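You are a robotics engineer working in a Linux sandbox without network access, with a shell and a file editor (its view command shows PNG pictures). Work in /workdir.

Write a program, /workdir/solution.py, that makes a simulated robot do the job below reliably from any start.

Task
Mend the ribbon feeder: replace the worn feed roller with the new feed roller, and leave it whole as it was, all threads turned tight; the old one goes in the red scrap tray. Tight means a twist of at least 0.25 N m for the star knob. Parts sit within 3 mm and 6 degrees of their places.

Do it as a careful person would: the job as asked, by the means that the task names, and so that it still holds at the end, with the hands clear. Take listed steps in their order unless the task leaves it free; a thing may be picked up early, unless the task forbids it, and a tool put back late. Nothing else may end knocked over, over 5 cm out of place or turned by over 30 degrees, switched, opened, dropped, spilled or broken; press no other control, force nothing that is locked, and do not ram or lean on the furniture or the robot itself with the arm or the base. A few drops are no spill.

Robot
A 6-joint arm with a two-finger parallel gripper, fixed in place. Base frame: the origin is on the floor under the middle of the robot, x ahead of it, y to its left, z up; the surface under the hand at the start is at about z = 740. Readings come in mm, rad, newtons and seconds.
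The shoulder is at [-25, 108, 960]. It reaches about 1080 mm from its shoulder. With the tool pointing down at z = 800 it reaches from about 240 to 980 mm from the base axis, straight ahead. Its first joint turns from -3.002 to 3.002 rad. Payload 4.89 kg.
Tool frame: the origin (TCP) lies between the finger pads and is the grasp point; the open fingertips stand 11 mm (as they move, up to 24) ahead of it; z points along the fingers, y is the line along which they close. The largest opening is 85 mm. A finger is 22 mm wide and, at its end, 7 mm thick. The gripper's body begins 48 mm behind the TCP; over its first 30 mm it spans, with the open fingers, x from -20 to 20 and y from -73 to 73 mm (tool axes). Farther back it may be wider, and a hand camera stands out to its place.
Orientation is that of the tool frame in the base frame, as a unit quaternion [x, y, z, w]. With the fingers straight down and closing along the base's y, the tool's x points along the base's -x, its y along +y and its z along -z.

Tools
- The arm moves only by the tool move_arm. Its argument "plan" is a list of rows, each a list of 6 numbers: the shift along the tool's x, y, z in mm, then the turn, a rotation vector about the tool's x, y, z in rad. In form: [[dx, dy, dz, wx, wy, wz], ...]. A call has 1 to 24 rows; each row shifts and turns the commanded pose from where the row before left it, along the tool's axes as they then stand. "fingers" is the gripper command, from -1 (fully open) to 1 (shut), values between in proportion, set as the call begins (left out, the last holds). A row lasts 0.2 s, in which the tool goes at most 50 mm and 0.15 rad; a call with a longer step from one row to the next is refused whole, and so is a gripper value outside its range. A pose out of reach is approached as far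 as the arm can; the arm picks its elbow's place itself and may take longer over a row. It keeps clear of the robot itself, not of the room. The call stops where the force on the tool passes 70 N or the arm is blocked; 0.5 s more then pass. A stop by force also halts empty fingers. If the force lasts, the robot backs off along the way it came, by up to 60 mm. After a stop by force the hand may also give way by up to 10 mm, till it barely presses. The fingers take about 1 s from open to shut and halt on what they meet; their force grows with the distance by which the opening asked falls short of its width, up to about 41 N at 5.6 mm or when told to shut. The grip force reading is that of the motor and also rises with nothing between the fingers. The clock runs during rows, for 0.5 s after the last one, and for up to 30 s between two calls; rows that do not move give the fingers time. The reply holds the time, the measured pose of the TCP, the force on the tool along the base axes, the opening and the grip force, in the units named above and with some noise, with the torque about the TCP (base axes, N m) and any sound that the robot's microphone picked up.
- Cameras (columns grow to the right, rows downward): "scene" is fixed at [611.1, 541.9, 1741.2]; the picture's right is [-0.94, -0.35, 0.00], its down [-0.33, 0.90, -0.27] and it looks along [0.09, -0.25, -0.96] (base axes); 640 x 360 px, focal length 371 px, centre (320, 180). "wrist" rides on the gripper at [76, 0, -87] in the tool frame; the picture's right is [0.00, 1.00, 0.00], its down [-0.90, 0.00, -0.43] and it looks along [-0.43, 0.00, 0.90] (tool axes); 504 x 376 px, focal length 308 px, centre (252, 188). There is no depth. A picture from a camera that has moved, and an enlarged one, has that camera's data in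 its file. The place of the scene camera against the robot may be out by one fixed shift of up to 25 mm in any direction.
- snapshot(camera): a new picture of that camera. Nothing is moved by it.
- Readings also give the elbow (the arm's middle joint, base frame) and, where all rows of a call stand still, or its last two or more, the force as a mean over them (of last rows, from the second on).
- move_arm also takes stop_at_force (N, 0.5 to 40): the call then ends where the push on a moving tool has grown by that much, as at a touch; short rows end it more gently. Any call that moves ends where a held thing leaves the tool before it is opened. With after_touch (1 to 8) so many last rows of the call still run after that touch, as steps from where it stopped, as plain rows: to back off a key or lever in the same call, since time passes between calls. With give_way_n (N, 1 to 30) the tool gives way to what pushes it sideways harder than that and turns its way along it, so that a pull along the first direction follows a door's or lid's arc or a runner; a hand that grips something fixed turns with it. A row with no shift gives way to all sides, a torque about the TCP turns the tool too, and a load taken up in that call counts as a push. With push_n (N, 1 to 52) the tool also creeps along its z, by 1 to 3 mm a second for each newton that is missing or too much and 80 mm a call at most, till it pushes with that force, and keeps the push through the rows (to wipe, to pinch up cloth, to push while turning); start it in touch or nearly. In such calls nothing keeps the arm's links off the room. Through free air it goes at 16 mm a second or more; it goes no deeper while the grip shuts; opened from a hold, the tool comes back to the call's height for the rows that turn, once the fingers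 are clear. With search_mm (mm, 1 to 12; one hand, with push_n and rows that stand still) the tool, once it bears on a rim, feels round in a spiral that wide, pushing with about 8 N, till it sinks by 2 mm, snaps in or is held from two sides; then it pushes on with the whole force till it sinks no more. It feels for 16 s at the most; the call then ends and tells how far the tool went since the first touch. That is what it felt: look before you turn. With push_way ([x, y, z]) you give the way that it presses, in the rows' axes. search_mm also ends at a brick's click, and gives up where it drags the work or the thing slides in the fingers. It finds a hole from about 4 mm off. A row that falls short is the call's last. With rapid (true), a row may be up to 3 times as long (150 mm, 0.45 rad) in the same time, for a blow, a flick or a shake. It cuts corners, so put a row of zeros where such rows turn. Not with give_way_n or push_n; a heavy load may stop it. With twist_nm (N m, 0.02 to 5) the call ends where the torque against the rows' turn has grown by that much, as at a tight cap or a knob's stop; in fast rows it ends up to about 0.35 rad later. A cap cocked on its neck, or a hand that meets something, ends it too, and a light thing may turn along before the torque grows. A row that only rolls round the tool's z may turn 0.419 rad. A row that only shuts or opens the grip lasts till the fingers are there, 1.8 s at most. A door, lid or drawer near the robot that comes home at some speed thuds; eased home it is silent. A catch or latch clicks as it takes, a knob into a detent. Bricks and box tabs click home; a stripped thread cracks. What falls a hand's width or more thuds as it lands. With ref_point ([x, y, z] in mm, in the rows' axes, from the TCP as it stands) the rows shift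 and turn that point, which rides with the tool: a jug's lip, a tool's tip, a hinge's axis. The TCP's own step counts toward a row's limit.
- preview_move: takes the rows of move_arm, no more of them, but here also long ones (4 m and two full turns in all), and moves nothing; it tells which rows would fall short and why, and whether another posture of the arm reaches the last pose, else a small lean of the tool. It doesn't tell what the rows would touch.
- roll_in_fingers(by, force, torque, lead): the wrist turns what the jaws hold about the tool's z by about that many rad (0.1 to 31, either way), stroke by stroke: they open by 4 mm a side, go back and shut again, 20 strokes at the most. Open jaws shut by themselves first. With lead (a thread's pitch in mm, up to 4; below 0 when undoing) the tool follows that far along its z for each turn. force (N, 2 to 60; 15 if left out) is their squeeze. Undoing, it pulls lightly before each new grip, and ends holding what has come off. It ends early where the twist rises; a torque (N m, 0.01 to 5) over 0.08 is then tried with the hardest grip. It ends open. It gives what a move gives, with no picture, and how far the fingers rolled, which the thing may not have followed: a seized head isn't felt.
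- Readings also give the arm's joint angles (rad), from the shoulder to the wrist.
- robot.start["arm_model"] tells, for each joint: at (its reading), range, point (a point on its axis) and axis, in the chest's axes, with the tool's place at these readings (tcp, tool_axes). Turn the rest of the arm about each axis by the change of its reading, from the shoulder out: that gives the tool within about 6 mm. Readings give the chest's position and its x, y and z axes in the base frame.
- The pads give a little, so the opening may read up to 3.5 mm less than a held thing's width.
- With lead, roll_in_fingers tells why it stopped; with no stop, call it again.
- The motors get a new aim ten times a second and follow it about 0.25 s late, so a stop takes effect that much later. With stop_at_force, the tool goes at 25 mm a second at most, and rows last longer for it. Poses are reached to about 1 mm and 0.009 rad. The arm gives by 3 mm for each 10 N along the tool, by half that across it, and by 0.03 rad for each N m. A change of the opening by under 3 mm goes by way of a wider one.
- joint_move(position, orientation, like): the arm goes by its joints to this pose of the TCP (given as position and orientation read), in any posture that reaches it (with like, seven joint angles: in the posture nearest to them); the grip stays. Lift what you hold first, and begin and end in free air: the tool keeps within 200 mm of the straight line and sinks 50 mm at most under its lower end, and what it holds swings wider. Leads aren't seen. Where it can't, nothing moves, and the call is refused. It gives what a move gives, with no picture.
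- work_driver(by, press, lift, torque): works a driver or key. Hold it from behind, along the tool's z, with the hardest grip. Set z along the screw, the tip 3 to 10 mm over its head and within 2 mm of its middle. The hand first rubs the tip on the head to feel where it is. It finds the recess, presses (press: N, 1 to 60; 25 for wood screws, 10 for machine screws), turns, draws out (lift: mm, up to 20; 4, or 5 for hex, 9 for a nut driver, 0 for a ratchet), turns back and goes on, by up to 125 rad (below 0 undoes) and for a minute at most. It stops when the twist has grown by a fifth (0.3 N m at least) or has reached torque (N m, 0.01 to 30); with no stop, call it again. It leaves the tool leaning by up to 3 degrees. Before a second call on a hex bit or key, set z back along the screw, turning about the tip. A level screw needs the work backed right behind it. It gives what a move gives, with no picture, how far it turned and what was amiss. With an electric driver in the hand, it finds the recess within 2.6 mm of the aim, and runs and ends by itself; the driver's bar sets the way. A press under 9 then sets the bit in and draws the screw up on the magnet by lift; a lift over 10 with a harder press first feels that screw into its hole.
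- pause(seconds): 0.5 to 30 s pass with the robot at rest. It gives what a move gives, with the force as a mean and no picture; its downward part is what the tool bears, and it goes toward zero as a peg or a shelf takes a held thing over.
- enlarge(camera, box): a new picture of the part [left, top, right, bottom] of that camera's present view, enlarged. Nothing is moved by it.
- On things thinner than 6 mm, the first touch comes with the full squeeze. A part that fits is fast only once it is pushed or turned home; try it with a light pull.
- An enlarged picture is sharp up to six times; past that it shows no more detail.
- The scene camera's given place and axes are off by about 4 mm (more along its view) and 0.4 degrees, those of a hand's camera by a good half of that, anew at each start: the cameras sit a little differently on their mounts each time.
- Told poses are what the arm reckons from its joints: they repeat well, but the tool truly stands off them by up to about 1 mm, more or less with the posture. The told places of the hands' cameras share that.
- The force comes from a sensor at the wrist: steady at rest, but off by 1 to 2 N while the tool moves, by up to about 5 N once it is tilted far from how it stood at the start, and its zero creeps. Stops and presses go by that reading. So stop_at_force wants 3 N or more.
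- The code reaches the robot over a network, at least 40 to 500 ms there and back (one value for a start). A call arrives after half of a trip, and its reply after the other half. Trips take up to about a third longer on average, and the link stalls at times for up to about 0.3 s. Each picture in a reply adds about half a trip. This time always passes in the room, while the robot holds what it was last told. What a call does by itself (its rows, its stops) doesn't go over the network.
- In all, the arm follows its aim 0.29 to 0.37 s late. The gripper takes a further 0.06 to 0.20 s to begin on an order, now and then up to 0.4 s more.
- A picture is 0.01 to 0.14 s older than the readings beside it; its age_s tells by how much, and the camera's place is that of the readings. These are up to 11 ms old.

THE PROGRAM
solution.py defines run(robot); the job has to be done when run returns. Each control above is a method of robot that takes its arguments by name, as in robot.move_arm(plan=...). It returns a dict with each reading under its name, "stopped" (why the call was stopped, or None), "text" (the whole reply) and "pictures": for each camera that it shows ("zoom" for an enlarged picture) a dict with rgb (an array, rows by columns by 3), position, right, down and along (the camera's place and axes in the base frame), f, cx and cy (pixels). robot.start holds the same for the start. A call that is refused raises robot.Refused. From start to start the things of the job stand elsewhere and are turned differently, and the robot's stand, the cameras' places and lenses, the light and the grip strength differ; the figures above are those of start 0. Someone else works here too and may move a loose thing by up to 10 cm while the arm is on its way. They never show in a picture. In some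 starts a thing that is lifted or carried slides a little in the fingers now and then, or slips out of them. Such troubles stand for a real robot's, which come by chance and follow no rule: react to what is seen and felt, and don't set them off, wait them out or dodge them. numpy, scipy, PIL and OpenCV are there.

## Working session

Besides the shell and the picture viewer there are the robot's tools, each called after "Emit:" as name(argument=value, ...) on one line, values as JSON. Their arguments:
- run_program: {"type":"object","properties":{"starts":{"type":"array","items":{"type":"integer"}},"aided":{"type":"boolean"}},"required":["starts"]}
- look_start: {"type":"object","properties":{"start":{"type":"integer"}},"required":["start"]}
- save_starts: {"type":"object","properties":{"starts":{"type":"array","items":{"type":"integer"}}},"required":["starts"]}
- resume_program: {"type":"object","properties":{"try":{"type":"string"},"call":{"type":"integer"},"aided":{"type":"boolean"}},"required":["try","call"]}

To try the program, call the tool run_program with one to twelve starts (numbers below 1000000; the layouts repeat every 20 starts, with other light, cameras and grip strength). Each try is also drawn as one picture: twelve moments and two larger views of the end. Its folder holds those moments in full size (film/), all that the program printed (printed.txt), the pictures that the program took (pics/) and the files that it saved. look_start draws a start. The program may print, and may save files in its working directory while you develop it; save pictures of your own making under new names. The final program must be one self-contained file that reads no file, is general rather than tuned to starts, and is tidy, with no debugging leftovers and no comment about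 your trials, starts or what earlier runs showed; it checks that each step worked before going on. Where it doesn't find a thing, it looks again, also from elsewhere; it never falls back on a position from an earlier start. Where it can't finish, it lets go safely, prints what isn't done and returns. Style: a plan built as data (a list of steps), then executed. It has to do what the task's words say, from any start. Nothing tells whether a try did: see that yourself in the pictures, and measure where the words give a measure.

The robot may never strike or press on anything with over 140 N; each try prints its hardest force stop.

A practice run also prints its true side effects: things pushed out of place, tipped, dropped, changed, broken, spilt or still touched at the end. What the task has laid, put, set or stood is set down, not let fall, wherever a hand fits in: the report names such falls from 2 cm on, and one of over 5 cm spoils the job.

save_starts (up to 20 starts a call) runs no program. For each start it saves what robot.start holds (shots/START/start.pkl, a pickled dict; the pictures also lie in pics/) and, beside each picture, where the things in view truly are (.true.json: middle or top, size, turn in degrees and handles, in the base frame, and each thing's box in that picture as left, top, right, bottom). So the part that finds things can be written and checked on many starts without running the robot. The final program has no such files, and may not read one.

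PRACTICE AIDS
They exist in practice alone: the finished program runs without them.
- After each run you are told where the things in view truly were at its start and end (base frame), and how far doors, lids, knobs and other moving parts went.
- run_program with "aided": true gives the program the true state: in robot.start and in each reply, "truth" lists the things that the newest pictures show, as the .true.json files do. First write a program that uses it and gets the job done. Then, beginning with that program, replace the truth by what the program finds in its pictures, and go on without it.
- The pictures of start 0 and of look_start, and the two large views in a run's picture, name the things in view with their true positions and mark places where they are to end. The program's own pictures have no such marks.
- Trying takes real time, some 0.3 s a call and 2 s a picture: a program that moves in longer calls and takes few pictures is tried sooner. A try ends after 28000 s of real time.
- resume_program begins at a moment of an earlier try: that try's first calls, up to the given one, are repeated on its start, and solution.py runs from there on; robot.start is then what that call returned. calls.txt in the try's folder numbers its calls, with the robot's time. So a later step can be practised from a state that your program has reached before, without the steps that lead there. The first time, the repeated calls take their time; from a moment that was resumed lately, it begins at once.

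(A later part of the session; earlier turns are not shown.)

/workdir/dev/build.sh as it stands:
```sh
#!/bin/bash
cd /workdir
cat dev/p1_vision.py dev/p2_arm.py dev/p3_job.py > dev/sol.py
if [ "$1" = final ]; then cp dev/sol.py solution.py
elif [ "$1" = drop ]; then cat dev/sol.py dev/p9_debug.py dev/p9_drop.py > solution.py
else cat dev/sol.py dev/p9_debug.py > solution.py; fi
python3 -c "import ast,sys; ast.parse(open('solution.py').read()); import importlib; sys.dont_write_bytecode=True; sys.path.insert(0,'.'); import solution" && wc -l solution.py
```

```bash
cd /workdir; cat -n dev/p3_job.py | sed -n 1,330p
```

```text
     1	
     2	
     3	# ------------------------------------------------------------------ the parts
     4	
     5	@dataclass(frozen=True, eq=False)
     6	class Part:
     7	    """A loose part. Its origin is its middle, and z points up as it sits in the feeder."""
     8	    name: str
     9	    shape: Callable
    10	    hull: np.ndarray       # points that span it
    11	    twin: float            # the turn about z after which it looks the same; 0 if it is round
    12	    attitudes: np.ndarray  # the ways in which it may lie at a hint
    13	    grips: np.ndarray      # the tool's poses on it, the plainest first
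    14	    seat: tuple            # its place in the feeder
    15	    rise: float            # how far above its seat it leaves its pins
    16	    push: float            # the force that takes it over their chamfers, N
    17	    hints: Callable        # finds poses in a picture near which it may lie
    18	    warmth: tuple          # the range of its tint, from blue to red
    19	    sure: float            # the score from which a fit counts
    20	
    21	    def box(self, margin=0.0):
    22	        return self.hull.min(0) - margin, self.hull.max(0) + margin
    23	
    24	    def lowest(self, pose):
    25	        return carry(pose, self.hull)[:, 2].min()
    26	
    27	    def width(self, grip):
    28	        return np.ptp(self.hull @ grip[:3, 1])
    29	
    30	    def turned(self, pose):
    31	        """The pose, turned about its own axis in each way that leaves the part the same."""
    32	        return chains([pose], turns("z", range(0, 360, self.twin or 6)))
    33	
    34	
    35	def grips_round(core, holds, spin_step, rolls=(0,)):
    36	    """Grips from all sides on a point of a part's axis, with the TCP these distances short of it."""
    37	    return chains(turns("z", range(0, 360, spin_step)), [shift(z=core)], turns("x", rolls),
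    38	                  turns("y", range(0, 360, 10)), [shift(z=hold) @ DOWN for hold in holds])
    39	
    40	
    41	KNOB = Part("the star knob", knob_edges, twin=60,
    42	            hull=np.vstack([circle(0, 0, z, knob_radius(np.radians(range(0, 360, 10)), z)) for z in (-12.9, -1, 12.9)]),
    43	            attitudes=chains(turns("z", range(0, 360, 24)), turns("x", (0, 30, 64, 90, 150, 180)), turns("z", (0, 30))),
    44	            grips=grips_round(6, (8.5, 12, 16, 20, 24), 30), seat=(-60, 0, 79), rise=10, push=6,
    45	            hints=partial(blobs, radius=18, trait=darkness), warmth=(-0.1, 0.12), sure=0.6)
    46	BRIDGE = Part("the bridge", bridge_edges, twin=360, hull=grid(np.linspace(-76, 76, 9), [-15, 15], [-6, 6]),
    47	              attitudes=chains(turns("z", (0, 180)), turns("y", (0, -12, 12)), turns("x", range(-90, 90, 30))),
    48	              grips=grips_round(0, (20.5, 23.5), 180, (0, -90, 90)), seat=(0, 0, 60), rise=22, push=6,
    49	              hints=partial(bars, length=152), warmth=(-0.1, 0.12), sure=0.73)
    50	WORN = Part("the worn roller", partial(roller_edges, cue=ANY), twin=0,
    51	            hull=np.vstack([circle(0, 0, z, 24.9, 72) for z in (-17, 17)]),
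    52	            attitudes=chains(turns("z", range(0, 360, 24)), turns("x", (0, 22, 45, 68, 90))),
    53	            grips=grips_round(0, (14, 18, 22, 26), 6), seat=(16.6, 0, 33), rise=51, push=10,
    54	            hints=partial(blobs, radius=25, trait=partial(likeness, warmth=0.12)),
    55	            warmth=(0.03, 0.23), sure=0.55)
    56	NEW = replace(WORN, name="the new roller", shape=partial(roller_edges, cue=RED),
    57	              hints=partial(blobs, radius=25, trait=partial(likeness, warmth=0.5)), warmth=(0.23, 1.0))
    58	
    59	LEAD_IN = 7.4   # the knob's height above its seat where the thread begins
    60	STROKE = 240.0  # of the wrist on the knob: a whole number of lobes
    61	CLIMB = 1.25 * STROKE / 360  # of the knob in one stroke
    62	TIGHT = 0.55    # N m, well above the twist asked for
    63	CARRY = 90.0    # the height of a carried part's underside above the table
    64	CRUISE, OVERHEAD = 135.0, 320.0  # heights of the empty hand
    65	NEAR, LOOSE = (3, 3, 1.5, 1.5, 1.5, 4), (6, 6, 6, 8, 8, 8)  # doubts along and about a part's axes
    66	
    67	
    68	def recognise(part, views, guess, doubt):
    69	    """The part's fit near a guess, or None if its edges or its colour are not there."""
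    70	    found = fit(part.shape, views, guess, np.multiply(doubt, [1, 1, 1, 1, 1, part.twin > 0]), guess)
    71	    colours = views[-1].sample(views[-1].project(carry(found.pose, 0.7 * part.hull))[None])
    72	    if found.score < part.sure or not part.warmth[0] < np.median(tint(colours, WARM)) < part.warmth[1]:
    73	        return None
    74	    freer = recognise(part, views, found.pose, LOOSE) if doubt is NEAR and found.score < 0.85 else None
    75	    return freer if freer and freer.score > found.score + 0.1 else found
    76	
    77	
    78	def near(part, view, guess, doubt):
    79	    """Look for the part close to a guessed pose."""
    80	    if part is KNOB:
    81	        poses = chains([guess], turns("z", range(0, 60, 10)))
    82	        guess = best_guesses(part.shape, view, poses, grid([-2, 0, 2], [-2, 0, 2], [0]))[0]
    83	    return recognise(part, [view], guess, doubt)
    84	
    85	
    86	def search(part, view, table, seat):
    87	    """The part's fits, in whatever way it lies, at each hint of it in a picture, the best hint first."""
    88	    def in_sight(pose):
    89	        edge_on = part is BRIDGE and abs(pose[:3, 2] @ unit(eye - place(pose))) < 0.3
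    90	        return not edge_on and view.shows(carry(pose, part.hull)).mean() > 0.9
    91	
    92	    eye, spread = place(view.camera), np.linspace(-20, 20, 11)
    93	    finds = []
    94	    for hint in [seat, *part.hints(view, shift(*place(view.tool)[:2], table + 30), 450)[:12]]:
    95	        ray = place(hint) - eye
    96	        spots = [placed(hint, eye + ray * (table + height - eye[2]) / ray[2]) for height in (15, 45, 75)]
    97	        poses = filter(in_sight, chains(spots, part.attitudes))
    98	        guesses = best_guesses(part.shape, view, poses, grid(spread, spread, [0]))
    99	        fits = [recognise(part, [view], guess, LOOSE) for guess in guesses[:10]]
   100	        finds.append(sorted((found for found in fits if found and in_sight(found.pose)), key=lambda f: -f.score))
   101	    return sorted(filter(None, finds), key=lambda fits: -fits[0].score)
   102	
   103	
   104	def triangulate(part, first, second, pose):
   105	    """The part's fit in two pictures, from a pose that is right in the first but for its distance."""
   106	    depths = np.outer(np.arange(-60, 61, 3), unit(place(first.camera) - place(pose)))
   107	    return recognise(part, [first, second], best_guesses(part.shape, second, [pose], depths)[0], LOOSE)
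   108	
   109	
   110	# ------------------------------------------------------------------ the job
   111	
   112	class Job:
   113	    """What is known of the bench, and the skills that the plan's steps are made of."""
   114	
   115	    def __init__(self, robot):
   116	        self.robot, self.arm = robot, Arm(robot)
   117	        self.table = ROUGH_TABLE_Z
   118	        self.mount = np.zeros(6)
   119	        self.scene = self.feeder = self.tray = self.bare = None
   120	        self.view = None      # the newest picture
   121	        self.sighting = None  # the picture in which a part was last found
   122	        self.places = {}      # where each part was last seen or put
   123	        self.seats = {}       # where the parts were seen to sit before they were taken off
   124	        self.spots = []       # free places on the table
   125	        self.misses = []      # the tool's poses in grips that came to nothing
   126	        self.held = self.in_hand = None
   127	        self.tight = False
   128	
   129	    # ---- getting about and looking
   130	
   131	    def clear_of_feeder(self, tool):
   132	        """The pose, lifted till the hand and what it holds pass over the feeder."""
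   133	        if self.held:
   134	            return shift(z=max(0.0, self.table + CARRY - self.held.lowest(tool @ self.in_hand))) @ tool
   135	        return raised(tool, self.table + CRUISE)
   136	
   137	    def travel(self, goal):
   138	        """Go to a pose by way of a height that clears the feeder."""
   139	        start, end = self.clear_of_feeder(self.arm.aim), self.clear_of_feeder(goal)
   140	        high = max(start[2, 3], end[2, 3])
   141	        self.arm.go(start, within_reach(raised(start, high)), within_reach(raised(end, high)), end, goal)
   142	
   143	    def look(self, goal=None):
   144	        if goal is not None:
   145	            self.travel(goal)
   146	        picture = self.robot.snapshot(camera="wrist")["pictures"]["wrist"]
   147	        self.view = View(picture, self.mount, self.arm.pose, self.arm.opening)
   148	        if self.feeder is not None and not self.withdrawn():
   149	            for box in UPRIGHTS:
   150	                self.view.cover(self.feeder, *box)
   151	        return self.view
   152	
   153	    def scan(self, middle):
   154	        """Pictures from high up: over a place, then from round about it."""
   155	        axes = placed(turn(z=bearing(middle - SHOULDER)), [*middle[:2], self.table + OVERHEAD])
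   156	        for offset in sorted([*grid([0, -200, 200], [0, -300, 300], [0]), *grid([-150], [-150, 150], [0])], key=norm):
   157	            goal = within_reach(upright(carry(axes, offset)))
   158	            if reachable(goal):
   159	                self.travel(goal)
   160	                self.arm.open(85)
   161	                yield self.look()
   162	
   163	    def scan_for(self, size, cue):
   164	        """Pictures from high up, beginning where the scene camera shows such a rectangle."""
   165	        for _, pose in rectangles(self.scene, shift(500, 0, self.table + 20), 950, size, cue)[:1]:
   166	            yield from self.scan(place(pose))
   167	        yield from self.scan(np.array([600.0, 0.0, self.table]))
   168	
   169	    def survey(self, _):
   170	        """Find the feeder, and from several views of it learn how the wrist camera truly sits."""
   171	        self.scene = View(self.robot.snapshot(camera="scene")["pictures"]["scene"])
   172	        for view in self.scan_for((310, 130), GREEN):
   173	            plates = rectangles(view, shift(*place(view.tool)[:2], self.table + 12), 450, (310, 130), GREEN)
   174	            fits = [fit(feeder_edges, [view], plate @ turn(z=flip) @ shift(-30, 0, -12), [8, 8, 4, .3, .3, 3],
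   175	                        reaches=(10, 6, 4, 3, 2)) for _, plate in plates[:2] for flip in (0, 180)]
   176	            best = max(fits, key=lambda found: found.score, default=None)
   177	            if best and best.score > 0.75:
   178	                return self.calibrate(view, best.pose)
   179	        raise Mishap("the feeder is not to be seen")
   180	
   181	    def calibrate(self, overview, feeder):
   182	        middle = carry(feeder, [30, 0, 12])
   183	        views = [overview]
   184	        for roll, lean, back in ((0, 0, 0), (0, -15, -10), (90, 20, 25), (-90, 20, 25)):
   185	            views.append(self.look(within_reach(upright(middle, roll) @ turn(y=lean) @ shift(back, 0, -165))))
   186	        found = fit(feeder_edges, views, feeder, [5, 5, 5, .15, .15, 2], mount_doubt=[2.5] * 3 + [0.3] * 3)
   187	        if found.score < 0.6:
   188	            raise Mishap("the views of the feeder do not agree")
   189	        self.feeder, self.mount, self.table = levelled(found.pose), found.mount, found.pose[2, 3]
   190	        border = carry(self.feeder, loop(block([-150, -90, 0], [210, 90, 0])[[0, 2, 6, 4]], 5, ANY)[:, :3])
   191	        self.bare = np.median(overview.sample(overview.project(border[overview.shows(border)])[None])[0], axis=0)
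   192	        self.places = {part: self.seat_of(part) for part in (KNOB, BRIDGE, WORN)}
   193	
   194	    def seat_of(self, part):
   195	        return self.seats.get(part.seat, self.feeder @ shift(*part.seat))
   196	
   197	    def settled(self, part, pose):
   198	        """The pose, made level and brought down on the table if it is nearly so."""
   199	        pose = levelled(pose) if tilt_of(pose) < 4 else pose
   200	        gap = part.lowest(pose) - self.table
   201	        return shift(z=-gap) @ pose if gap < 5 else pose
   202	
   203	    def close_look(self, part, pose, doubt):
   204	        """The part's fit in a picture from above a pose."""
   205	        at = [*place(pose)[:2], max(self.table + CRUISE, pose[2, 3] + 75)]
   206	        roll = posture(placed(self.arm.aim, at))[1]
   207	        return near(part, self.look(within_reach(upright(at, np.clip(roll, -150, 150)))), pose, doubt)
   208	
   209	    def locate(self, part):
   210	        """The part's pose, looked for first where it was last and then farther afield."""
   211	        last = self.places.get(part)
   212	        found = None if last is None else self.close_look(part, last, NEAR)
   213	        found = found or self.seek(part, place(self.feeder if last is None else last))
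   214	        self.places[part], self.sighting = self.settled(part, found.pose), self.view
   215	        return self.places[part]
   216	
   217	    def seek(self, part, middle):
   218	        """Search from high up. A find has to show from a second place too, and to rest on something."""
   219	        def gap(found):
   220	            return clearance(carry(found.pose, part.hull), [(self.feeder, GROUND + UPRIGHTS)] + self.other_things(part))
   221	
   222	        for view in self.scan(middle):
   223	            for fits in search(part, view, self.table, self.seat_of(part))[:3]:
   224	                above = upright([*place(fits[0].pose)[:2], self.table + OVERHEAD])
   225	                goals = [within_reach(above @ shift(x, y)) for x, y in grid([0, 150], [-90, 90])]
   226	                second = self.look(max(goals, key=lambda goal: abs(place(inv(view.tool) @ goal)[:2]).prod()))
   227	                fits = [triangulate(part, view, second, found.pose) for found in fits]
   228	                fits = [found for found in fits if found and -6 < gap(found) < 40]
   229	                best = max(fits, key=lambda found: found.score - 0.02 * abs(gap(found)), default=None)
   230	                found = best and self.close_look(part, best.pose, LOOSE)
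   231	                if found:
   232	                    return found
   233	        raise Mishap(f"{part.name} is not to be seen")
   234	
   235	    def tray_in(self, view):
   236	        middle = shift(*place(view.tool)[:2], self.table + 25)
   237	        guesses = [pose @ shift(z=-25) for _, pose in rectangles(view, middle, 450, (130, 130), RED)[:2]]
   238	        for guess in ([] if self.tray is None else [self.tray]) + guesses:
   239	            found = fit(tray_edges, [view], guess, [6, 6, .3, .1, .1, 3], reaches=(10, 6, 4, 3, 2))
   240	            if found.score > 0.6:
   241	                self.tray = found.pose
   242	                return True
   243	        return False
   244	
   245	    def free_spots(self, part):
   246	        """Poses on the bare table beside the feeder with room for the part and the fingers, the best first."""
   247	        side = np.copysign(1, carry(inv(self.feeder), SHOULDER)[1])
   248	        best = self.feeder @ shift(part.seat[0] * 2 + 30, side * 125)
   249	        room = (2 * int((part.hull[:, 0].max() + 30) / 3) + 1, 2 * 17 + 1)
   250	        for view in self.scan(place(best)):
   251	            places, marks = clutter(view, best, 240, self.bare)
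   252	            crowded = cv2.blur(np.nan_to_num(marks, nan=1.0), room, borderType=cv2.BORDER_REPLICATE) > 0.003
   253	            cost = np.where(crowded, np.inf, norm(places - place(best), axis=2))
   254	            spots = []
   255	            while len(spots) < 3 and cost.min() < 200:
   256	                at = places[np.unravel_index(cost.argmin(), cost.shape)]
   257	                cost[norm(places - at, axis=2) < 80] = np.inf
   258	                if reachable(upright([*at[:2], self.table + CRUISE])):
   259	                    spots.append(placed(self.feeder, at))
   260	            if spots:
   261	                return spots
   262	        raise Mishap("there is no free place on the table")
   263	
   264	    # ---- what the steps check
   265	
   266	    def surveyed(self, _):
   267	        return self.feeder is not None
   268	
   269	    def on_seat(self, part, pose, height=0.0):
   270	        """Whether a pose is that of the part on its seat, or that high above it."""
   271	        error = inv(shift(z=height) @ self.seat_of(part)) @ pose
   272	        return norm(place(error)) < 2.5 and (norm(turn_of(error)) if part is BRIDGE else tilt_of(error)) < 4
   273	
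   274	    def on_stud(self, pose):
   275	        return any(self.on_seat(KNOB, pose, height) for height in np.linspace(0, LEAD_IN - 1, 5))
   276	
   277	    def seated(self, part):
   278	        return self.on_seat(part, self.locate(part))
   279	
   280	    def aside(self, part):
   281	        return clearance(carry(self.locate(part), part.hull), [(self.feeder, OVER_PLATE)]) > 0
   282	
   283	    def scrapped(self, part):
   284	        hull = carry(self.locate(part), part.hull)
   285	        return self.tray is not None and (abs(carry(inv(self.tray), hull)) < 65).all()
   286	
   287	    def tightened(self, part):
   288	        return self.seated(part) and self.tight
   289	
   290	    def withdrawn(self, _=None):
   291	        return self.arm.pose[2, 3] > self.table + OVERHEAD - 10
   292	
   293	    # ---- taking hold
   294	
   295	    def other_things(self, part):
   296	        """The tray and the other parts, as solids."""
   297	        parts = [(pose, [other.box()]) for other, pose in self.places.items() if other is not part]
   298	        return parts + ([] if self.tray is None else [(self.tray, TRAY)])
   299	
   300	    def strain(self, part, pose, grip):
   301	        """How cramped it is for the hand, and how hard on the arm, to hold a part at a pose."""
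   302	        tool, width = pose @ grip, part.width(grip)
   303	        hand = carry(tool, hand_points(width, width + 20))
   304	        room = clearance(hand, [(self.feeder, UPRIGHTS + PINS + GUIDE + BOLTS)] + self.other_things(part))
   305	        squeeze = 1.0 - min(room, clearance(hand, [(self.feeder, GROUND)]))
   306	        leaning_out = max(0.0, tool[:2, 2] @ unit((SHOULDER - place(tool))[:2]))
   307	        return (1000 * (not reachable(tool)) + 50 * max(0.0, squeeze) + max(0.0, 7 - room)
   308	                + 10 * leaning_out + abs(posture(tool)[1]) / 90)
   309	
   310	    def best_grip(self, part):
   311	        pose = self.places[part]
   312	        middle = shift(*place(pose)[:2], self.table)
   313	        self.sighting.cover(pose, *part.box(3))
   314	        self.sighting.cover(self.feeder, *GROUND[0])
   315	        marks = cv2.blur(np.nan_to_num(clutter(self.sighting, middle, 120, self.bare)[1]), (5, 5))
   316	
   317	        def drawbacks(grip):
   318	            tool, width, skew = pose @ grip, part.width(grip), tilt_of(grip @ DOWN)
   319	            hand = carry(inv(middle) @ tool, hand_points(width, width + 20))
   320	            x, y = np.clip(hand[hand[:, 2] < 60, :2] / 3 + 40.5, 0, 80).astype(int).T
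   321	            missed = sum(norm(turn_of(inv(tool) @ miss)) < 25 for miss in self.misses if apart(tool, miss) < 20)
   322	            return (self.strain(part, pose, grip) + 0.3 * marks[y, x].sum() + 10 * missed
   323	                    + 30 * (skew > 1) + 0.3 * skew + 0.1 * tilt_of(tool @ DOWN)
   324	                    + 20 * max(0.0, -grip[2, 0])            # the camera dips when the part is stood upright
   325	                    + 1.5 * norm(place(grip))               # the hold is shallow
   326	                    + 3 * width * (part is KNOB)            # the pads meet the tips of two lobes
   327	                    + (1 + grip[0, 0]) * (part is BRIDGE))  # the camera is on the motor's side
   328	
   329	        return min(part.grips[(pose @ part.grips)[:, 2, 2] < -np.cos(np.radians(35))], key=drawbacks)
   330	
```

```bash
cd /workdir; cat -n dev/p3_job.py | sed -n 331,700p
```

```text
   331	    def straddle(self, part, grip):
   332	        """Bring the open fingers round the part, watching in case it is moved."""
   333	        pose = self.places[part]
   334	        approach = grip @ shift(z=carry(inv(grip), part.hull)[:, 2].min() - 30)
   335	        self.misses.append(pose @ grip)
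   336	        self.arm.open(part.width(grip) + 20)
   337	        self.travel(self.clear_of_feeder(pose @ approach))
   338	        for stage in (approach, grip):
   339	            if not self.arm.feel(pose @ stage, 6):
   340	                raise Mishap(f"the hand met something on its way to {part.name}")
   341	            found = recognise(part, [self.look()], pose, NEAR)
   342	            if not found or apart(found.pose, pose) > 6:
   343	                raise Mishap(f"{part.name} is no longer where it was")
   344	            pose = self.places[part] = self.settled(part, found.pose)
   345	            if apart(self.arm.pose, pose @ stage) > 1.3:
   346	                self.arm.go(pose @ stage)
   347	        if self.on_seat(part, pose):
   348	            self.seats.setdefault(part.seat, pose)
   349	
   350	    def shut_on(self, part, grip):
   351	        self.arm.shut()
   352	        if not -4 < self.arm.opening - part.width(grip) < 1.5:
   353	            raise Mishap(f"the fingers did not shut on {part.name} as they should")
   354	        self.misses.clear()
   355	
   356	    def pick_up(self, part):
   357	        """Take hold of the part, with a place in mind where it can be put down."""
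   358	        self.spots = self.free_spots(part)
   359	        if part is KNOB and self.on_stud(self.places[part]):
   360	            return self.unscrew()
   361	        grip = self.best_grip(part)
   362	        self.straddle(part, grip)
   363	        self.shut_on(part, grip)
   364	        self.held, self.in_hand = part, inv(self.arm.pose) @ self.places[part]
   365	
   366	    def lift(self):
   367	        """Draw the held part straight up to carrying height."""
   368	        for _ in range(4):
   369	            if self.arm.feel(self.clear_of_feeder(self.arm.aim), 12):
   370	                return
   371	            self.arm.give_way()
   372	        part = self.held
   373	        self.let_go()
   374	        raise Mishap(f"{part.name} sticks")
   375	
   376	    def check_grip(self):
   377	        """See how the held part sits in the fingers now. Tells whether it could be seen."""
   378	        part, view = self.held, self.look()
   379	        guess, doubt = view.tool @ self.in_hand, [3, 1, 3, 1, 4, 1.5 if part.twin else 0.01]
   380	        found = fit(part.shape, [view], guess, doubt, view.tool)
   381	        if found.score < part.sure + 0.15:
   382	            poses = [nudged(guess, [0, 0, sunk, 0, pivot, 0], view.tool)
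   383	                     for sunk in range(-6, 19, 3) for pivot in range(-30, 31, 5)]
   384	            guess = best_guesses(part.shape, view, poses, np.outer(np.arange(-14, 14.1, 1), view.tool[:3, 0]))[0]
   385	            found = max(found, fit(part.shape, [view], guess, doubt, view.tool), key=lambda other: other.score)
   386	        if found.score > part.sure:
   387	            self.in_hand = inv(view.tool) @ found.pose
   388	        view.cover(view.tool @ self.in_hand, *part.box(1.5))
   389	        return found.score > part.sure
   390	
   391	    def require_straight(self):
   392	        """A part that sits askew in the fingers is put down and taken anew."""
   393	        most_skew, most_offset = (3, 3.5) if self.held is KNOB else (12, 15)
   394	        if tilt_of(DOWN @ self.in_hand) > most_skew or norm(self.in_hand[:2, 3]) > most_offset:
   395	            raise Mishap(f"{self.held.name} sits askew in the fingers")
   396	
   397	    # ---- putting down
   398	
   399	    def easiest(self, poses):
   400	        """Of these poses for the held part, one that is upright, near the first and easy to get to."""
   401	        grip = inv(self.in_hand)
   402	        return min(poses, key=lambda pose: self.strain(self.held, pose, grip) + 0.5 * tilt_of(pose)
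   403	                   + 0.1 * apart(pose, poses[0]) + norm(turn_of(inv(self.arm.aim) @ pose @ grip)) / 60)
   404	
   405	    def stances(self, spot):
   406	        """Poses of the held part on a spot, from as it hangs to as upright as the wrist can tilt it."""
   407	        hanging = placed(DOWN @ self.in_hand, [0, 0, 0])
   408	        axis = unit(np.cross(hanging[:3, 2], UP))
   409	        poses = [turn(*angle * axis) @ hanging for angle in np.unique(np.minimum(range(0, 51, 10), tilt_of(hanging)))]
   410	        poses = [shift(z=-self.held.lowest(pose)) @ inv(levelled(pose)) @ pose for pose in poses]
   411	        return chains([spot], turns("z", range(0, 360, 180 if self.held is BRIDGE else 15)), poses)
   412	
   413	    def carry_over(self, pose):
   414	        """Carry the held part till it is above a pose. Tells whether its seat in the fingers could be seen."""
   415	        self.lift()
   416	        self.travel(self.clear_of_feeder(pose @ inv(self.in_hand)))
   417	        return self.check_grip()
   418	
   419	    def lower(self, pose, gently=6.0, force=4.5):
   420	        """Lower the held part till something bears it. Tells how far above the pose that was."""
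   421	        tool = pose @ inv(self.in_hand)
   422	        self.arm.go(placed(tool, [*place(tool)[:2], self.arm.aim[2, 3]]))
   423	        short = np.inf
   424	        for _ in range(8):
   425	            self.arm.feel(placed(self.arm.aim, [*place(self.arm.aim)[:2], tool[2, 3] - 6]), force, gently + 6)
   426	            before, short = short, self.arm.pose[2, 3] - tool[2, 3]
   427	            if short < 1.2 or short > before - 0.4:
   428	                break
   429	            self.arm.give_way()
   430	        return short
   431	
   432	    def let_go(self):
   433	        """Open the fingers, back them off and take them up."""
   434	        if self.held:
   435	            self.places[self.held], self.held = self.arm.pose @ self.in_hand, None
   436	        if self.arm.grip is not None:
   437	            self.arm.open(self.arm.opening + 18)
   438	        backed = self.arm.aim @ shift(z=-np.clip(self.table + CRUISE - self.arm.aim[2, 3], 0, 30))
   439	        self.arm.go(backed, self.clear_of_feeder(backed))
   440	
   441	    def set_down(self):
   442	        for spot in self.spots:
   443	            self.carry_over(self.easiest(self.stances(spot)))
   444	            if self.lower(self.easiest(self.stances(spot))) < 4:
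   445	                break
   446	        self.let_go()
   447	
   448	    def thread_on(self, pose):
   449	        """Lower the held part over its pins, to a pose on its seat or above it."""
   450	        part = self.held
   451	        height = pose[2, 3] - self.seat_of(part)[2, 3]
   452	        for offset in 1.2 * np.array([(0, 0), (0, 0), (1, 0), (-1, 0), (0, 1), (0, -1)]):
   453	            if not self.carry_over(pose):
   454	                raise Mishap(f"{part.name} is not to be seen in the fingers")
   455	            self.require_straight()
   456	            short = self.lower(shift(*offset) @ pose, part.rise - height + 4, part.push)
   457	            if short < 1.4 and self.check_grip() and self.on_seat(part, self.arm.pose @ self.in_hand, height):
   458	                return
   459	        raise Mishap(f"{part.name} does not go on")
   460	
   461	    def recover(self):
   462	        """Put down whatever is still held, and take the open hand clear."""
   463	        if self.held and not self.arm.slipped():
   464	            self.set_down()
   465	        self.let_go()
   466	
   467	    # ---- the knob
   468	
   469	    def knob_for(self, roll, poses, grip):
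   470	        """The knob's pose at which a grip has the wrist's roll nearest to an angle."""
   471	        return min(poses, key=lambda pose: abs(posture(pose @ grip)[1] - roll))
   472	
   473	    def straddle_knob(self, roll):
   474	        """Bring the fingers round two flats of the knob, with the wrist's roll near that angle."""
   475	        self.places[KNOB] = self.knob_for(roll, KNOB.turned(self.places[KNOB]), KNOB.grips[0])
   476	        self.straddle(KNOB, KNOB.grips[0])
   477	
   478	    def unscrew(self):
   479	        """Turn the knob stroke by stroke under a light pull, till the pull is gone."""
   480	        grip = KNOB.grips[0]
   481	        self.straddle_knob(STROKE / 2)
   482	        for _ in range(16):
   483	            unloaded = self.arm.load
   484	            self.shut_on(KNOB, grip)
   485	            if not self.arm.roll(STROKE, CLIMB + 4, rest=3):
   486	                raise Mishap("the knob does not turn")
   487	            self.places[KNOB] = self.arm.pose @ inv(grip)
   488	            if self.arm.load > unloaded - 3.5:
   489	                self.held, self.in_hand = KNOB, inv(grip)
   490	                return
   491	            self.arm.open(self.arm.opening + 16)
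   492	            self.arm.roll(-STROKE, -4)
   493	        raise Mishap("the knob does not come off")
   494	
   495	    def start_thread(self):
   496	        """Set the held knob on the stud and turn it, till a light pull no longer lifts it."""
   497	        on_lead_in = chains([shift(z=LEAD_IN) @ self.seat_of(KNOB)], turns("z", range(0, 360, 5)))
   498	        for _ in range(3):
   499	            self.lift()
   500	            unloaded = self.arm.load
   501	            self.thread_on(self.knob_for(-STROKE / 2, on_lead_in, inv(self.in_hand)))
   502	            self.arm.send([shift(z=-1.5) @ self.arm.aim])
   503	            self.arm.roll(-STROKE, -CLIMB)
   504	            self.arm.send([placed(self.arm.aim, [*place(self.arm.aim)[:2], self.arm.pose[2, 3] + 4.5])] * 4)
   505	            if self.arm.load < unloaded - 4:
   506	                self.arm.send([shift(z=-4.5) @ self.arm.aim])
   507	                return self.let_go()
   508	        raise Mishap("the knob's thread does not take")
   509	
   510	    def run_down(self):
   511	        """Turn the knob stroke by stroke till it comes down on the bridge."""
   512	        grip = KNOB.grips[0]
   513	        self.straddle_knob(-STROKE / 2)
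   514	        for _ in range(14):
   515	            self.shut_on(KNOB, grip)
   516	            free = self.arm.roll(-STROKE, -CLIMB, twist_nm=0.12)
   517	            self.places[KNOB] = self.arm.pose @ inv(grip)
   518	            if not free:
   519	                return self.let_go()
   520	            self.arm.open(self.arm.opening + 16)
   521	            self.arm.roll(STROKE)
   522	        raise Mishap("the knob does not come down on the bridge")
   523	
   524	    # ---- the steps
   525	
   526	    def set_aside(self, part):
   527	        self.pick_up(part)
   528	        self.set_down()
   529	
   530	    def scrap(self, part):
   531	        if not any(self.tray_in(view) for view in self.scan_for((130, 130), RED)):
   532	            raise Mishap("the tray is not to be seen")
   533	        self.pick_up(part)
   534	        for _ in range(3):
   535	            self.require_straight()
   536	            tray = self.tray
   537	            floor = [tray @ shift(x, y, 21) for x, y in grid([0, -20, 20], [0, -20, 20])]
   538	            pose = self.easiest(chains(floor, turns("z", range(0, 360, 15))))
   539	            self.carry_over(pose)
   540	            if not self.tray_in(self.view):
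   541	                break
   542	            if apart(tray, self.tray) < 6 and self.lower(pose) < 4:
   543	                return self.let_go()
   544	        raise Mishap("the way into the tray is not clear")
   545	
   546	    def refit(self, part):
   547	        self.pick_up(part)
   548	        self.require_straight()
   549	        self.thread_on(self.easiest(part.turned(self.seat_of(part))))
   550	        self.let_go()
   551	
   552	    def screw_on(self, part):
   553	        self.pick_up(part)
   554	        self.require_straight()
   555	        self.start_thread()
   556	        if not self.on_stud(self.locate(part)):
   557	            raise Mishap("the knob is not on the stud")
   558	        self.run_down()
   559	
   560	    def tighten(self, part):
   561	        """Turn the knob on in small steps, till two readings running show the twist."""
   562	        self.straddle_knob(-STROKE / 2)
   563	        slack, twists = self.arm.twist, [0.0, 0.0]
   564	        self.shut_on(part, part.grips[0])
   565	        while min(twists[-2:]) < TIGHT and self.arm.opening < self.arm.grip + 1.5 and reachable(self.arm.aim):
   566	            self.arm.roll(-3 if max(twists[-2:]) > 0.1 else -6, rest=0)
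   567	            twists.append(self.arm.twist - slack)
   568	        self.tight = max(map(min, zip(twists, twists[1:]))) > 0.4
   569	        self.let_go()
   570	
   571	    def withdraw(self, _):
   572	        self.travel(within_reach(raised(self.arm.aim, self.table + OVERHEAD)))
   573	
   574	
   575	# ------------------------------------------------------------------ the plan
   576	
   577	@dataclass(frozen=True)
   578	class Step:
   579	    aim: str
   580	    act: Callable
   581	    done: Callable
   582	    part: Part = None
   583	
   584	
   585	PLAN = [
   586	    Step("find the feeder", Job.survey, Job.surveyed),
   587	    Step("unscrew the star knob and set it aside", Job.set_aside, Job.aside, KNOB),
   588	    Step("lift off the bridge and set it aside", Job.set_aside, Job.aside, BRIDGE),
   589	    Step("put the worn roller in the scrap tray", Job.scrap, Job.scrapped, WORN),
   590	    Step("put the new roller on the shaft", Job.refit, Job.seated, NEW),
   591	    Step("put the bridge back on its pins", Job.refit, Job.seated, BRIDGE),
   592	    Step("screw the star knob back on", Job.screw_on, Job.seated, KNOB),
   593	    Step("tighten the star knob", Job.tighten, Job.tightened, KNOB),
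   594	]
   595	FINALLY = Step("take the hand clear", Job.withdraw, Job.withdrawn)
   596	ATTEMPTS = 10
   597	
   598	
   599	def perform(job, step):
   600	    """Work at a step till it is seen to be done. Tells whether it is."""
   601	    for attempt in range(ATTEMPTS + 1):
   602	        try:
   603	            job.recover()
   604	            if step.done(job, step.part):
   605	                return True
   606	            if attempt < ATTEMPTS:
   607	                step.act(job, step.part)
   608	        except (Mishap, job.robot.Refused) as mishap:
   609	            print(f"{step.aim}: {mishap}")
   610	    return False
   611	
   612	
   613	def run(robot):
   614	    job = Job(robot)
   615	    left = list(PLAN)
   616	    while left and perform(job, left[0]):
   617	        print(f"done: {left.pop(0).aim}")
   618	    for step in left:
   619	        print(f"NOT DONE: {step.aim}")
   620	    perform(job, FINALLY)
```

```bash
cd /workdir; for f in p9_debug.py p9_drop.py lib.py u1.py w1.py w2.py w5.py w8.py u10.py; do echo "#### $f"; cat dev/$f; done; ls runs | tail -30
```

```text
#### p9_debug.py


# ---- development logging
import pickle as _pickle, time as _time, traceback as _tb
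np.set_printoptions(precision=2, suppress=True, linewidth=200)
_LOG, _TRACE = [], []
def _note(*a):
    _TRACE.append(' '.join(str(x) for x in a))
def _p(T):
    return '%s y%.1f t%.1f' % (np.round(place(T), 1), bearing(T[:3, 0]), tilt_of(T))
def _wrap_method(cls, name):
    f = getattr(cls, name)
    def g(self, *a, **k):
        _note('>', name, *[x.name for x in a if isinstance(x, Part)])
        r = f(self, *a, **k)
        if isinstance(r, (float, bool, np.floating, np.bool_)): _note('<', name, r)
        if name == 'check_grip': _note('  in_hand', place(self.in_hand).round(1), turn_of(self.in_hand @ DOWN).round(1), 'skew %.1f' % tilt_of(DOWN @ self.in_hand), 'at', _p(self.arm.pose @ self.in_hand))
        if name == 'calibrate': _note('  feeder', _p(self.feeder), 'mount', self.mount, 'bare', self.bare)
        if name == 'best_grip': _note('  grip spin %.0f skew %.0f d %.1f w %.1f strain %.1f tooltilt %.0f' % (bearing(-r[:3, 0]), tilt_of(r @ DOWN), norm(place(r)), a[0].width(r), self.strain(a[0], self.places[a[0]], r), tilt_of(self.places[a[0]] @ r @ DOWN)))
        if name == 'easiest': _note('  easiest', _p(r), 'strain %.1f' % self.strain(self.held, r, inv(self.in_hand)), 'tooltilt %.0f' % tilt_of(r @ inv(self.in_hand) @ DOWN))
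        if name == 'locate': _note('  located', _p(r))
        return r
    setattr(cls, name, g)
for _n in ('calibrate', 'locate', 'seek', 'free_spots', 'straddle', 'lift', 'check_grip', 'lower', 'let_go', 'thread_on', 'best_grip', 'easiest', 'set_down', 'unscrew', 'start_thread', 'run_down', 'tray_in'):
    _wrap_method(Job, _n)
_QUIET = []
_search = search
def search(*a):
    _QUIET.append(1); t = _time.time()
    r = _search(*a); _QUIET.pop()
    _note('  search %.1fs' % (_time.time() - t), *['| %.2f %s' % (f[0].score, _p(f[0].pose)) for f in r[:4]])
    return r
_fit = fit
def fit(shape, views, guess, *a, **k):
    r = _fit(shape, views, guess, *a, **k)
    if r.score > 0.4 and not _QUIET: _note('  fit', getattr(shape, '__name__', 'roller'), '%.2f' % r.score, _p(r.pose), 'moved', (place(r.pose) - place(guess)).round(1))
    return r
class _Robot:
    def __init__(s, r): s.r, s.start, s.Refused, s.n, s.last = r, r.start, r.Refused, 0, r.start
    def move_arm(s, **k):
        s.n += 1
        try: r = s.r.move_arm(**k)
        except s.r.Refused as e:
            _note('REFUSED', e, k); raise
        s.last = r
        T = shift(*r['position']); T[:3, :3] = Rotation.from_quat(r['orientation']).as_matrix()
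        _note(s.n, 't', r['t'], len(k['plan']), {a: round(b, 2) for a, b in k.items() if a != 'plan'} or '', r['position'], 'y%.1f t%.1f j%.0f' % (bearing(-T[:3, 0]), tilt_of(T @ DOWN), np.degrees(r['joint angles'][6])), 'F', r.get('mean force', r['ft_force']), 'T', r['ft_torque'][2], 'w', r['grip_width'], (r['stopped'] or '')[:90], [(a, r[a]) for a in r if 'sound' in a or 'heard' in a] or '')
        return r
    def snapshot(s, camera):
        s.n += 1
        r = s.r.snapshot(camera=camera)
        _note(s.n, 'PIC', len(_LOG), camera)
        _LOG.append(dict(tag=str(s.n), pic=r['pictures'][camera], truth=r.get('truth'), state={a: s.last[a] for a in ('position', 'orientation', 'grip_width')}))
        return r
_run = run
_print = print
def print(*a):
    _note('##', *a)
    if not str(a[0]).startswith('done: ') or 'tighten' in a[0]: _print(*a)
def run(robot):
    try:
        _run(_Robot(robot))
    except Exception:
        _note(_tb.format_exc()); _print(_tb.format_exc()[-700:])
    finally:
        open('trace.txt', 'w').write('\n'.join(_TRACE) + '\n')
        _pickle.dump(_LOG, open('log.pkl', 'wb'))
#### p9_drop.py

# ---- staged drops (development only)
_rng = []
_dropped = {}
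_carry = Job.carry_over
def _carry_over(self, pose):
    if not _rng: _rng.append(np.random.default_rng(int(abs(self.mount[0]) * 1e6) % 100000))
    rng, part = _rng[0], self.held
    phase = (part.name, apart(pose, self.seat_of(part)) < 5)
    if phase not in _dropped and tilt_of(DOWN @ self.in_hand) < 5:
        _dropped[phase] = 1
        self.lift()
        goal = self.clear_of_feeder(pose @ inv(self.in_hand))
        share = rng.choice([0, 1, rng.uniform(), rng.uniform()])
        way = np.radians(rng.uniform(0, 360)); tilt = rng.uniform(0, 45 if part is not BRIDGE else 25)
        at = place(self.arm.aim) * (1 - share) + place(goal) * share + [*rng.uniform(-12, 12, 2), 0]
        tool = self.clear_of_feeder(nudged(placed(self.arm.aim, at), [0, 0, 0, tilt * np.cos(way), tilt * np.sin(way), 0]))
        self.arm.go(within_reach(tool))
        grip, self.arm.grip = self.arm.grip, None
        self.arm.send([self.arm.aim], fingers=-1.0)
        self.arm.send([self.arm.aim], fingers=1.0)
        self.arm.grip = grip
        r = self.robot.snapshot(camera='scene')
        print('DROP', part.name, 'at', at.round(0), [(t['centre'], t.get('tilt')) for t in r['truth'] if part.name.split()[-1 if part in (KNOB, BRIDGE) else 1] in t['name']])
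        raise Mishap('staged drop')
    return _carry(self, pose)
Job.carry_over = _carry_over
#### lib.py
import sys,pickle,json,time; sys.path.insert(0,'/workdir/dev')
import numpy as np, cv2
from show import sheet
np.set_printoptions(precision=2,suppress=True,linewidth=200)
from sol import *
import sol as V
MOUNTS={0:[-.06,.82,-3.61,.1,-.2,.17],1:[-2.49,1.57,-.05,.37,.06,-.03],3:[.82,.18,-.83,-.12,.21,.04],9:[2.08,.73,-.75,-.02,.01,.06],13:[-1.61,1.48,-.23,-.03,0,.11],19:[.36,-.79,-2.76,-.22,-.13,-.12]}
def log(s): return pickle.load(open(f'/workdir/runs/011_start{s}/log.pkl','rb'))
def tool_of(st):
    T=shift(*st['position']); T[:3,:3]=Rotation.from_quat(st['orientation']).as_matrix(); return T
def view_of(e,mount=np.zeros(6)): return View(e['pic'],np.array(mount,float),tool_of(e['state']),e['state']['grip_width'])
def true_pose(e,name):
    for t in e['truth']:
        if t['name']==name: return shift(*t['centre'])@turn(z=t['yaw'])
def draw(view,shape,pose,scale=2,reach=2,rgb=None):
    im=cv2.resize(np.uint8(np.clip(view.colours*1.0,0,255)) if rgb is None else rgb,None,fx=scale,fy=scale,interpolation=cv2.INTER_CUBIC)
    pts,pix,nrm,cues=view.edges(shape,pose)
    if len(pts):
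        off,st=seek_edges(view,pix,nrm,cues,reach)
        for p,o,s in zip(pix,off,st):
            good=abs(o)<1 and s>3.7
            cv2.circle(im,(int(p[0]*scale*16-8),int(p[1]*scale*16-8)),12,(0,255,0) if good else (255,0,0),-1,cv2.LINE_AA,4)
    return im
def err(a,b):
    return np.r_[place(a)-place(b), turn_of(a@inv(b))]
#### u1.py
from lib import *
import re
def load(run):
    L=pickle.load(open(f'/workdir/runs/{run}/log.pkl','rb'))
    tr=open(f'/workdir/runs/{run}/trace.txt').read()
    m=re.search(r'mount \[(.*?)\]',tr)
    return L,np.array([float(x) for x in m.group(1).split()])
if __name__=='__main__':
    L,mount=load('014_start19')
    ims=[]
    for i in (20,22,23,24):
        e=L[i]; v=view_of(e,mount)
        pose=shift(630.2,-413.6,773.1)
        f=fit(WORN.shape,[v],pose,[3,3,1,1,1,.01])
        print(i,f.score,place(f.pose))
        ims.append(draw(v,WORN.shape,f.pose,rgb=e['pic']['rgb']))
    cv2.imwrite('/tmp/a.png',np.vstack([np.hstack(ims[:2]),np.hstack(ims[2:])])[:,:,::-1])
#### w1.py
# planner check for the normal cases
from u1 import *
class R: start=dict(position=[420,454,1048],orientation=[0,1,0,0],ft_force=[0,0,0],ft_torque=[0,0,0],grip_width=85,stopped=None)
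def job_of(run):
    L,mount=load(run); tr=open(f'/workdir/runs/{run}/trace.txt').read()
    m=re.search(r'  feeder \[(.*?)\] y(\S+).*bare \[(.*?)\]',tr)
    j=Job(R); j.feeder=shift(*[float(x) for x in m.group(1).split()])@turn(z=float(m.group(2))); j.table=j.feeder[2,3]; j.mount=mount
    j.bare=np.array([float(x) for x in m.group(3).split()]); j.places={p:j.seat_of(p) for p in (KNOB,BRIDGE,WORN)}
    return j,L,tr
def vw(j,e):
    v=view_of(e,j.mount)
    for b in UPRIGHTS if v.tool[2,3]<1040 else []: v.cover(j.feeder,*b)
    return v
def gs(g): return 'spin %.0f skew %.0f d %.1f'%(bearing(-g[:3,0]),tilt_of(g@DOWN),norm(place(g)))
if __name__=='__main__':
    j,L,tr=job_of('015_start21')
    j.places={WORN:j.seat_of(WORN)}
    for spin in range(-48,49,6):
        g=turn(z=spin)@WORN.grips[0]; hand=carry(j.seat_of(WORN)@g,hand_points(49.8,69.8))
        print(spin,*['%.1f'%clearance(hand,[(j.feeder,b)]) for b in (UPRIGHTS,PINS,GUIDE,GROUND)],'%.1f'%j.strain(WORN,j.seat_of(WORN),g))
    for p in (KNOB,BRIDGE): print(p.name,p.width(p.grips[0]),j.strain(p,j.seat_of(p),p.grips[0]),len(p.grips),len(p.attitudes))
#### w2.py
from w1 import *
import glob
N={'star knob':KNOB,'roller bridge':BRIDGE,'worn feed roller':WORN,'new feed roller':NEW}
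def test(run,name,idx=None,most=2,cond=lambda t:True):
    j,L,tr=job_of(run); part=N[name]; n=0
    for i,e in enumerate(L):
        if idx is not None and i not in idx: continue
        if i==0 or e['state']['position'][2]<1000: continue
        t=[t for t in e['truth'] if t['name']==name]
        if not t or not cond(t[0]): continue
        t=t[0]; v=vw(j,e)
        if not v.shows(np.array(t['centre'])+part.hull).mean()>.9: continue
        t0=time.time(); out=[]
        for k,fits in enumerate(search(part,v,j.table,j.seat_of(part))):
            b=fits[0]; d=place(b.pose)-t['centre']
            out.append('%s%.2f %s t%.0f/%s'%('*' if norm(d[:2])<20 else '',b.score,d.round(0),tilt_of(b.pose),t.get('tilt')))
        print(run,name,i,'%.1fs'%(time.time()-t0),*out[:4],sep=' | ',flush=True); n+=1
        if n>=most: break
if __name__=='__main__':
    if sys.argv[1]=='a':
        test('015_start21','new feed roller',[141,143])
        test('015_start16','star knob',range(13,22),4)
    for d in sorted(glob.glob('runs/014_start*'))[sys.argv[1]=='b'::2]:
        r=d.split('/')[-1]
        test(r,'star knob',range(8,60),1)
        test(r,'roller bridge',range(8,60),1)
        test(r,'roller bridge',range(8,60),1,lambda t:t['centre'][2]<760)
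        test(r,'worn feed roller',range(15,60),1,lambda t:t['centre'][2]>770)
        test(r,'new feed roller',range(15,60),1)
#### w5.py
from w2 import *
if sys.argv[1]=='a':
    test('018_start21','roller bridge',range(17,100),14)
    test('015_start16','star knob',range(13,22),4)
else:
  for d in sorted(glob.glob('runs/014_start*')):
    r=d.split('/')[-1]
    test(r,'roller bridge',range(8,60),1)
    test(r,'roller bridge',range(8,60),1,lambda t:t['centre'][2]<760)
    test(r,'new feed roller',range(15,60),1)
#### w8.py
from w2 import *
j,L,tr=job_of('019_start5'); ims=[]
print({(tuple(t['centre']),t['yaw']) for e in L for t in e['truth'] if t['name']=='leaflet'})
true=shift(727,366,767.3)@turn(z=105)@turn(x=90)
for i in (74,75,76,77,78,79):
    e=L[i]; v=vw(j,e); eye=place(v.camera)
    f=max((fit(BRIDGE.shape,[v],true@turn(z=a),NEAR,true) for a in (0,180)),key=lambda f:f.score)
    hs=BRIDGE.hints(v,shift(*place(v.tool)[:2],j.table+30),450)
    print(i,'%.2f'%f.score,'obl %.2f'%abs(true[:3,2]@unit(eye-place(true))),[(k,carry(inv(true),place(h)).round(0),round(bearing(h[:3,0]))) for k,h in enumerate(hs) if apart(h,true)<50],v.shows(carry(true,BRIDGE.hull)).mean())
    im=draw(v,BRIDGE.shape,f.pose,scale=3,rgb=e['pic']['rgb'])
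    c=np.clip((v.project(place(true))*3).astype(int),0,[1400,1000]); im=np.pad(im,((300,300),(300,300),(0,0)))
    ims.append(im[c[1]+40:c[1]+560,c[0]+40:c[0]+560])
cv2.imwrite('/tmp/a.png',np.vstack([np.hstack(ims[i:i+3]) for i in (0,3)])[:,:,::-1])
cv2.imwrite('/tmp/b.png',np.hstack([L[68]['pic']['rgb'],cv2.resize(L[73]['pic']['rgb'],(668,376))])[:,:,::-1])
#### u10.py
from u1 import *
import glob,collections
R=collections.defaultdict(list)
for d in sorted(glob.glob('/workdir/runs/01[45]_start*')):
    L,mount=load(d.split('/')[-1])
    for e in L[1:60]:
        v=view_of(e,mount); names={t['name']:t for t in e['truth']}
        for n in ('worn feed roller','new feed roller','star knob'):
            if n in names and names[n].get('tilt',0)<3:
                c=np.array(names[n]['centre'])
                if 'roller' in n and abs(c[2]-773)<2 and names.get('roller bridge',{'centre':[0,0,800]})['centre'][2]>790: continue
                pts=c+np.vstack([circle(0,0,z,(18 if 'roller' in n else 10),12) for z in (-8,0,8)])
                if v.shows(pts).all():
                    col=v.sample(v.project(pts)[None])[0]
                    R[n].append(np.median(tint(col,WARM))); R[n+' grey'].append(np.median(col.mean(1))); R[n+' red'].append(np.median(tint(col,RED)))
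        if 'red scrap tray' in names:
            pts=np.array(names['red scrap tray']['top'])+circle(0,0,0,45,12)
            if v.shows(pts).all(): col=v.sample(v.project(pts)[None])[0]; R['tray'].append(np.median(tint(col,WARM))); R['tray red'].append(np.median(tint(col,RED)))
    tr=open(d+'/trace.txt').read(); b=np.array([float(x) for x in re.search(r'bare \[(.*?)\]',tr).group(1).split()]); R['bare'].append(tint(b,WARM)); R['bare red'].append(tint(b,RED))
np.set_printoptions(precision=3)
for k,v in sorted(R.items()): print(k,len(v),np.quantile(v,[0,.02,.1,.5,.9,.98,1]))
014_start11
014_start13
014_start19
014_start2
014_start3
014_start4
014_start6
014_start7
014_start8
014_start9
015_start12
015_start14
015_start15
015_start16
015_start17
015_start18
015_start19
015_start20
015_start21
015_start22
015_start23
015_start25
016_start16
017_start16
018_start16
018_start21
019_start0
019_start1
019_start2
019_start5
```

```bash
cd /workdir; dev/build.sh; python3 dev/w8.py
```

```text
1305 solution.py
{((925.0, 534.0, 873.0), -90.0), ((930.0, 536.0, 873.0), -89.0), ((923.0, 533.0, 873.0), -91.0)}
74 1.00 obl 0.04 [(0, array([-3.,  3.,  6.]), -75), (1, array([ 2.,  3., -7.]), 105)] 0.8333333333333334
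75 0.71 obl 0.24 [(0, array([-1.,  3.,  8.]), -75), (1, array([-1.,  3., -4.]), 105)] 1.0
76 0.77 obl 0.60 [(0, array([-0.,  3.,  2.]), 105)] 1.0
77 0.65 obl 0.21 [(0, array([-2.,  3.,  9.]), -75), (17, array([-30.,   3.,  -4.]), 105)] 1.0
78 1.00 obl 0.01 [(0, array([-1.,  3.,  5.]), -75), (25, array([-14.,   3.,  -7.]), 105), (33, array([-42.,   3.,  15.]), 104)] 1.0
79 0.38 obl 0.44 [(1, array([ 3.,  3., -2.]), 105), (6, array([-46.,   3., -17.]), -75), (7, array([46.,  3., 11.]), -76)] 1.0
```

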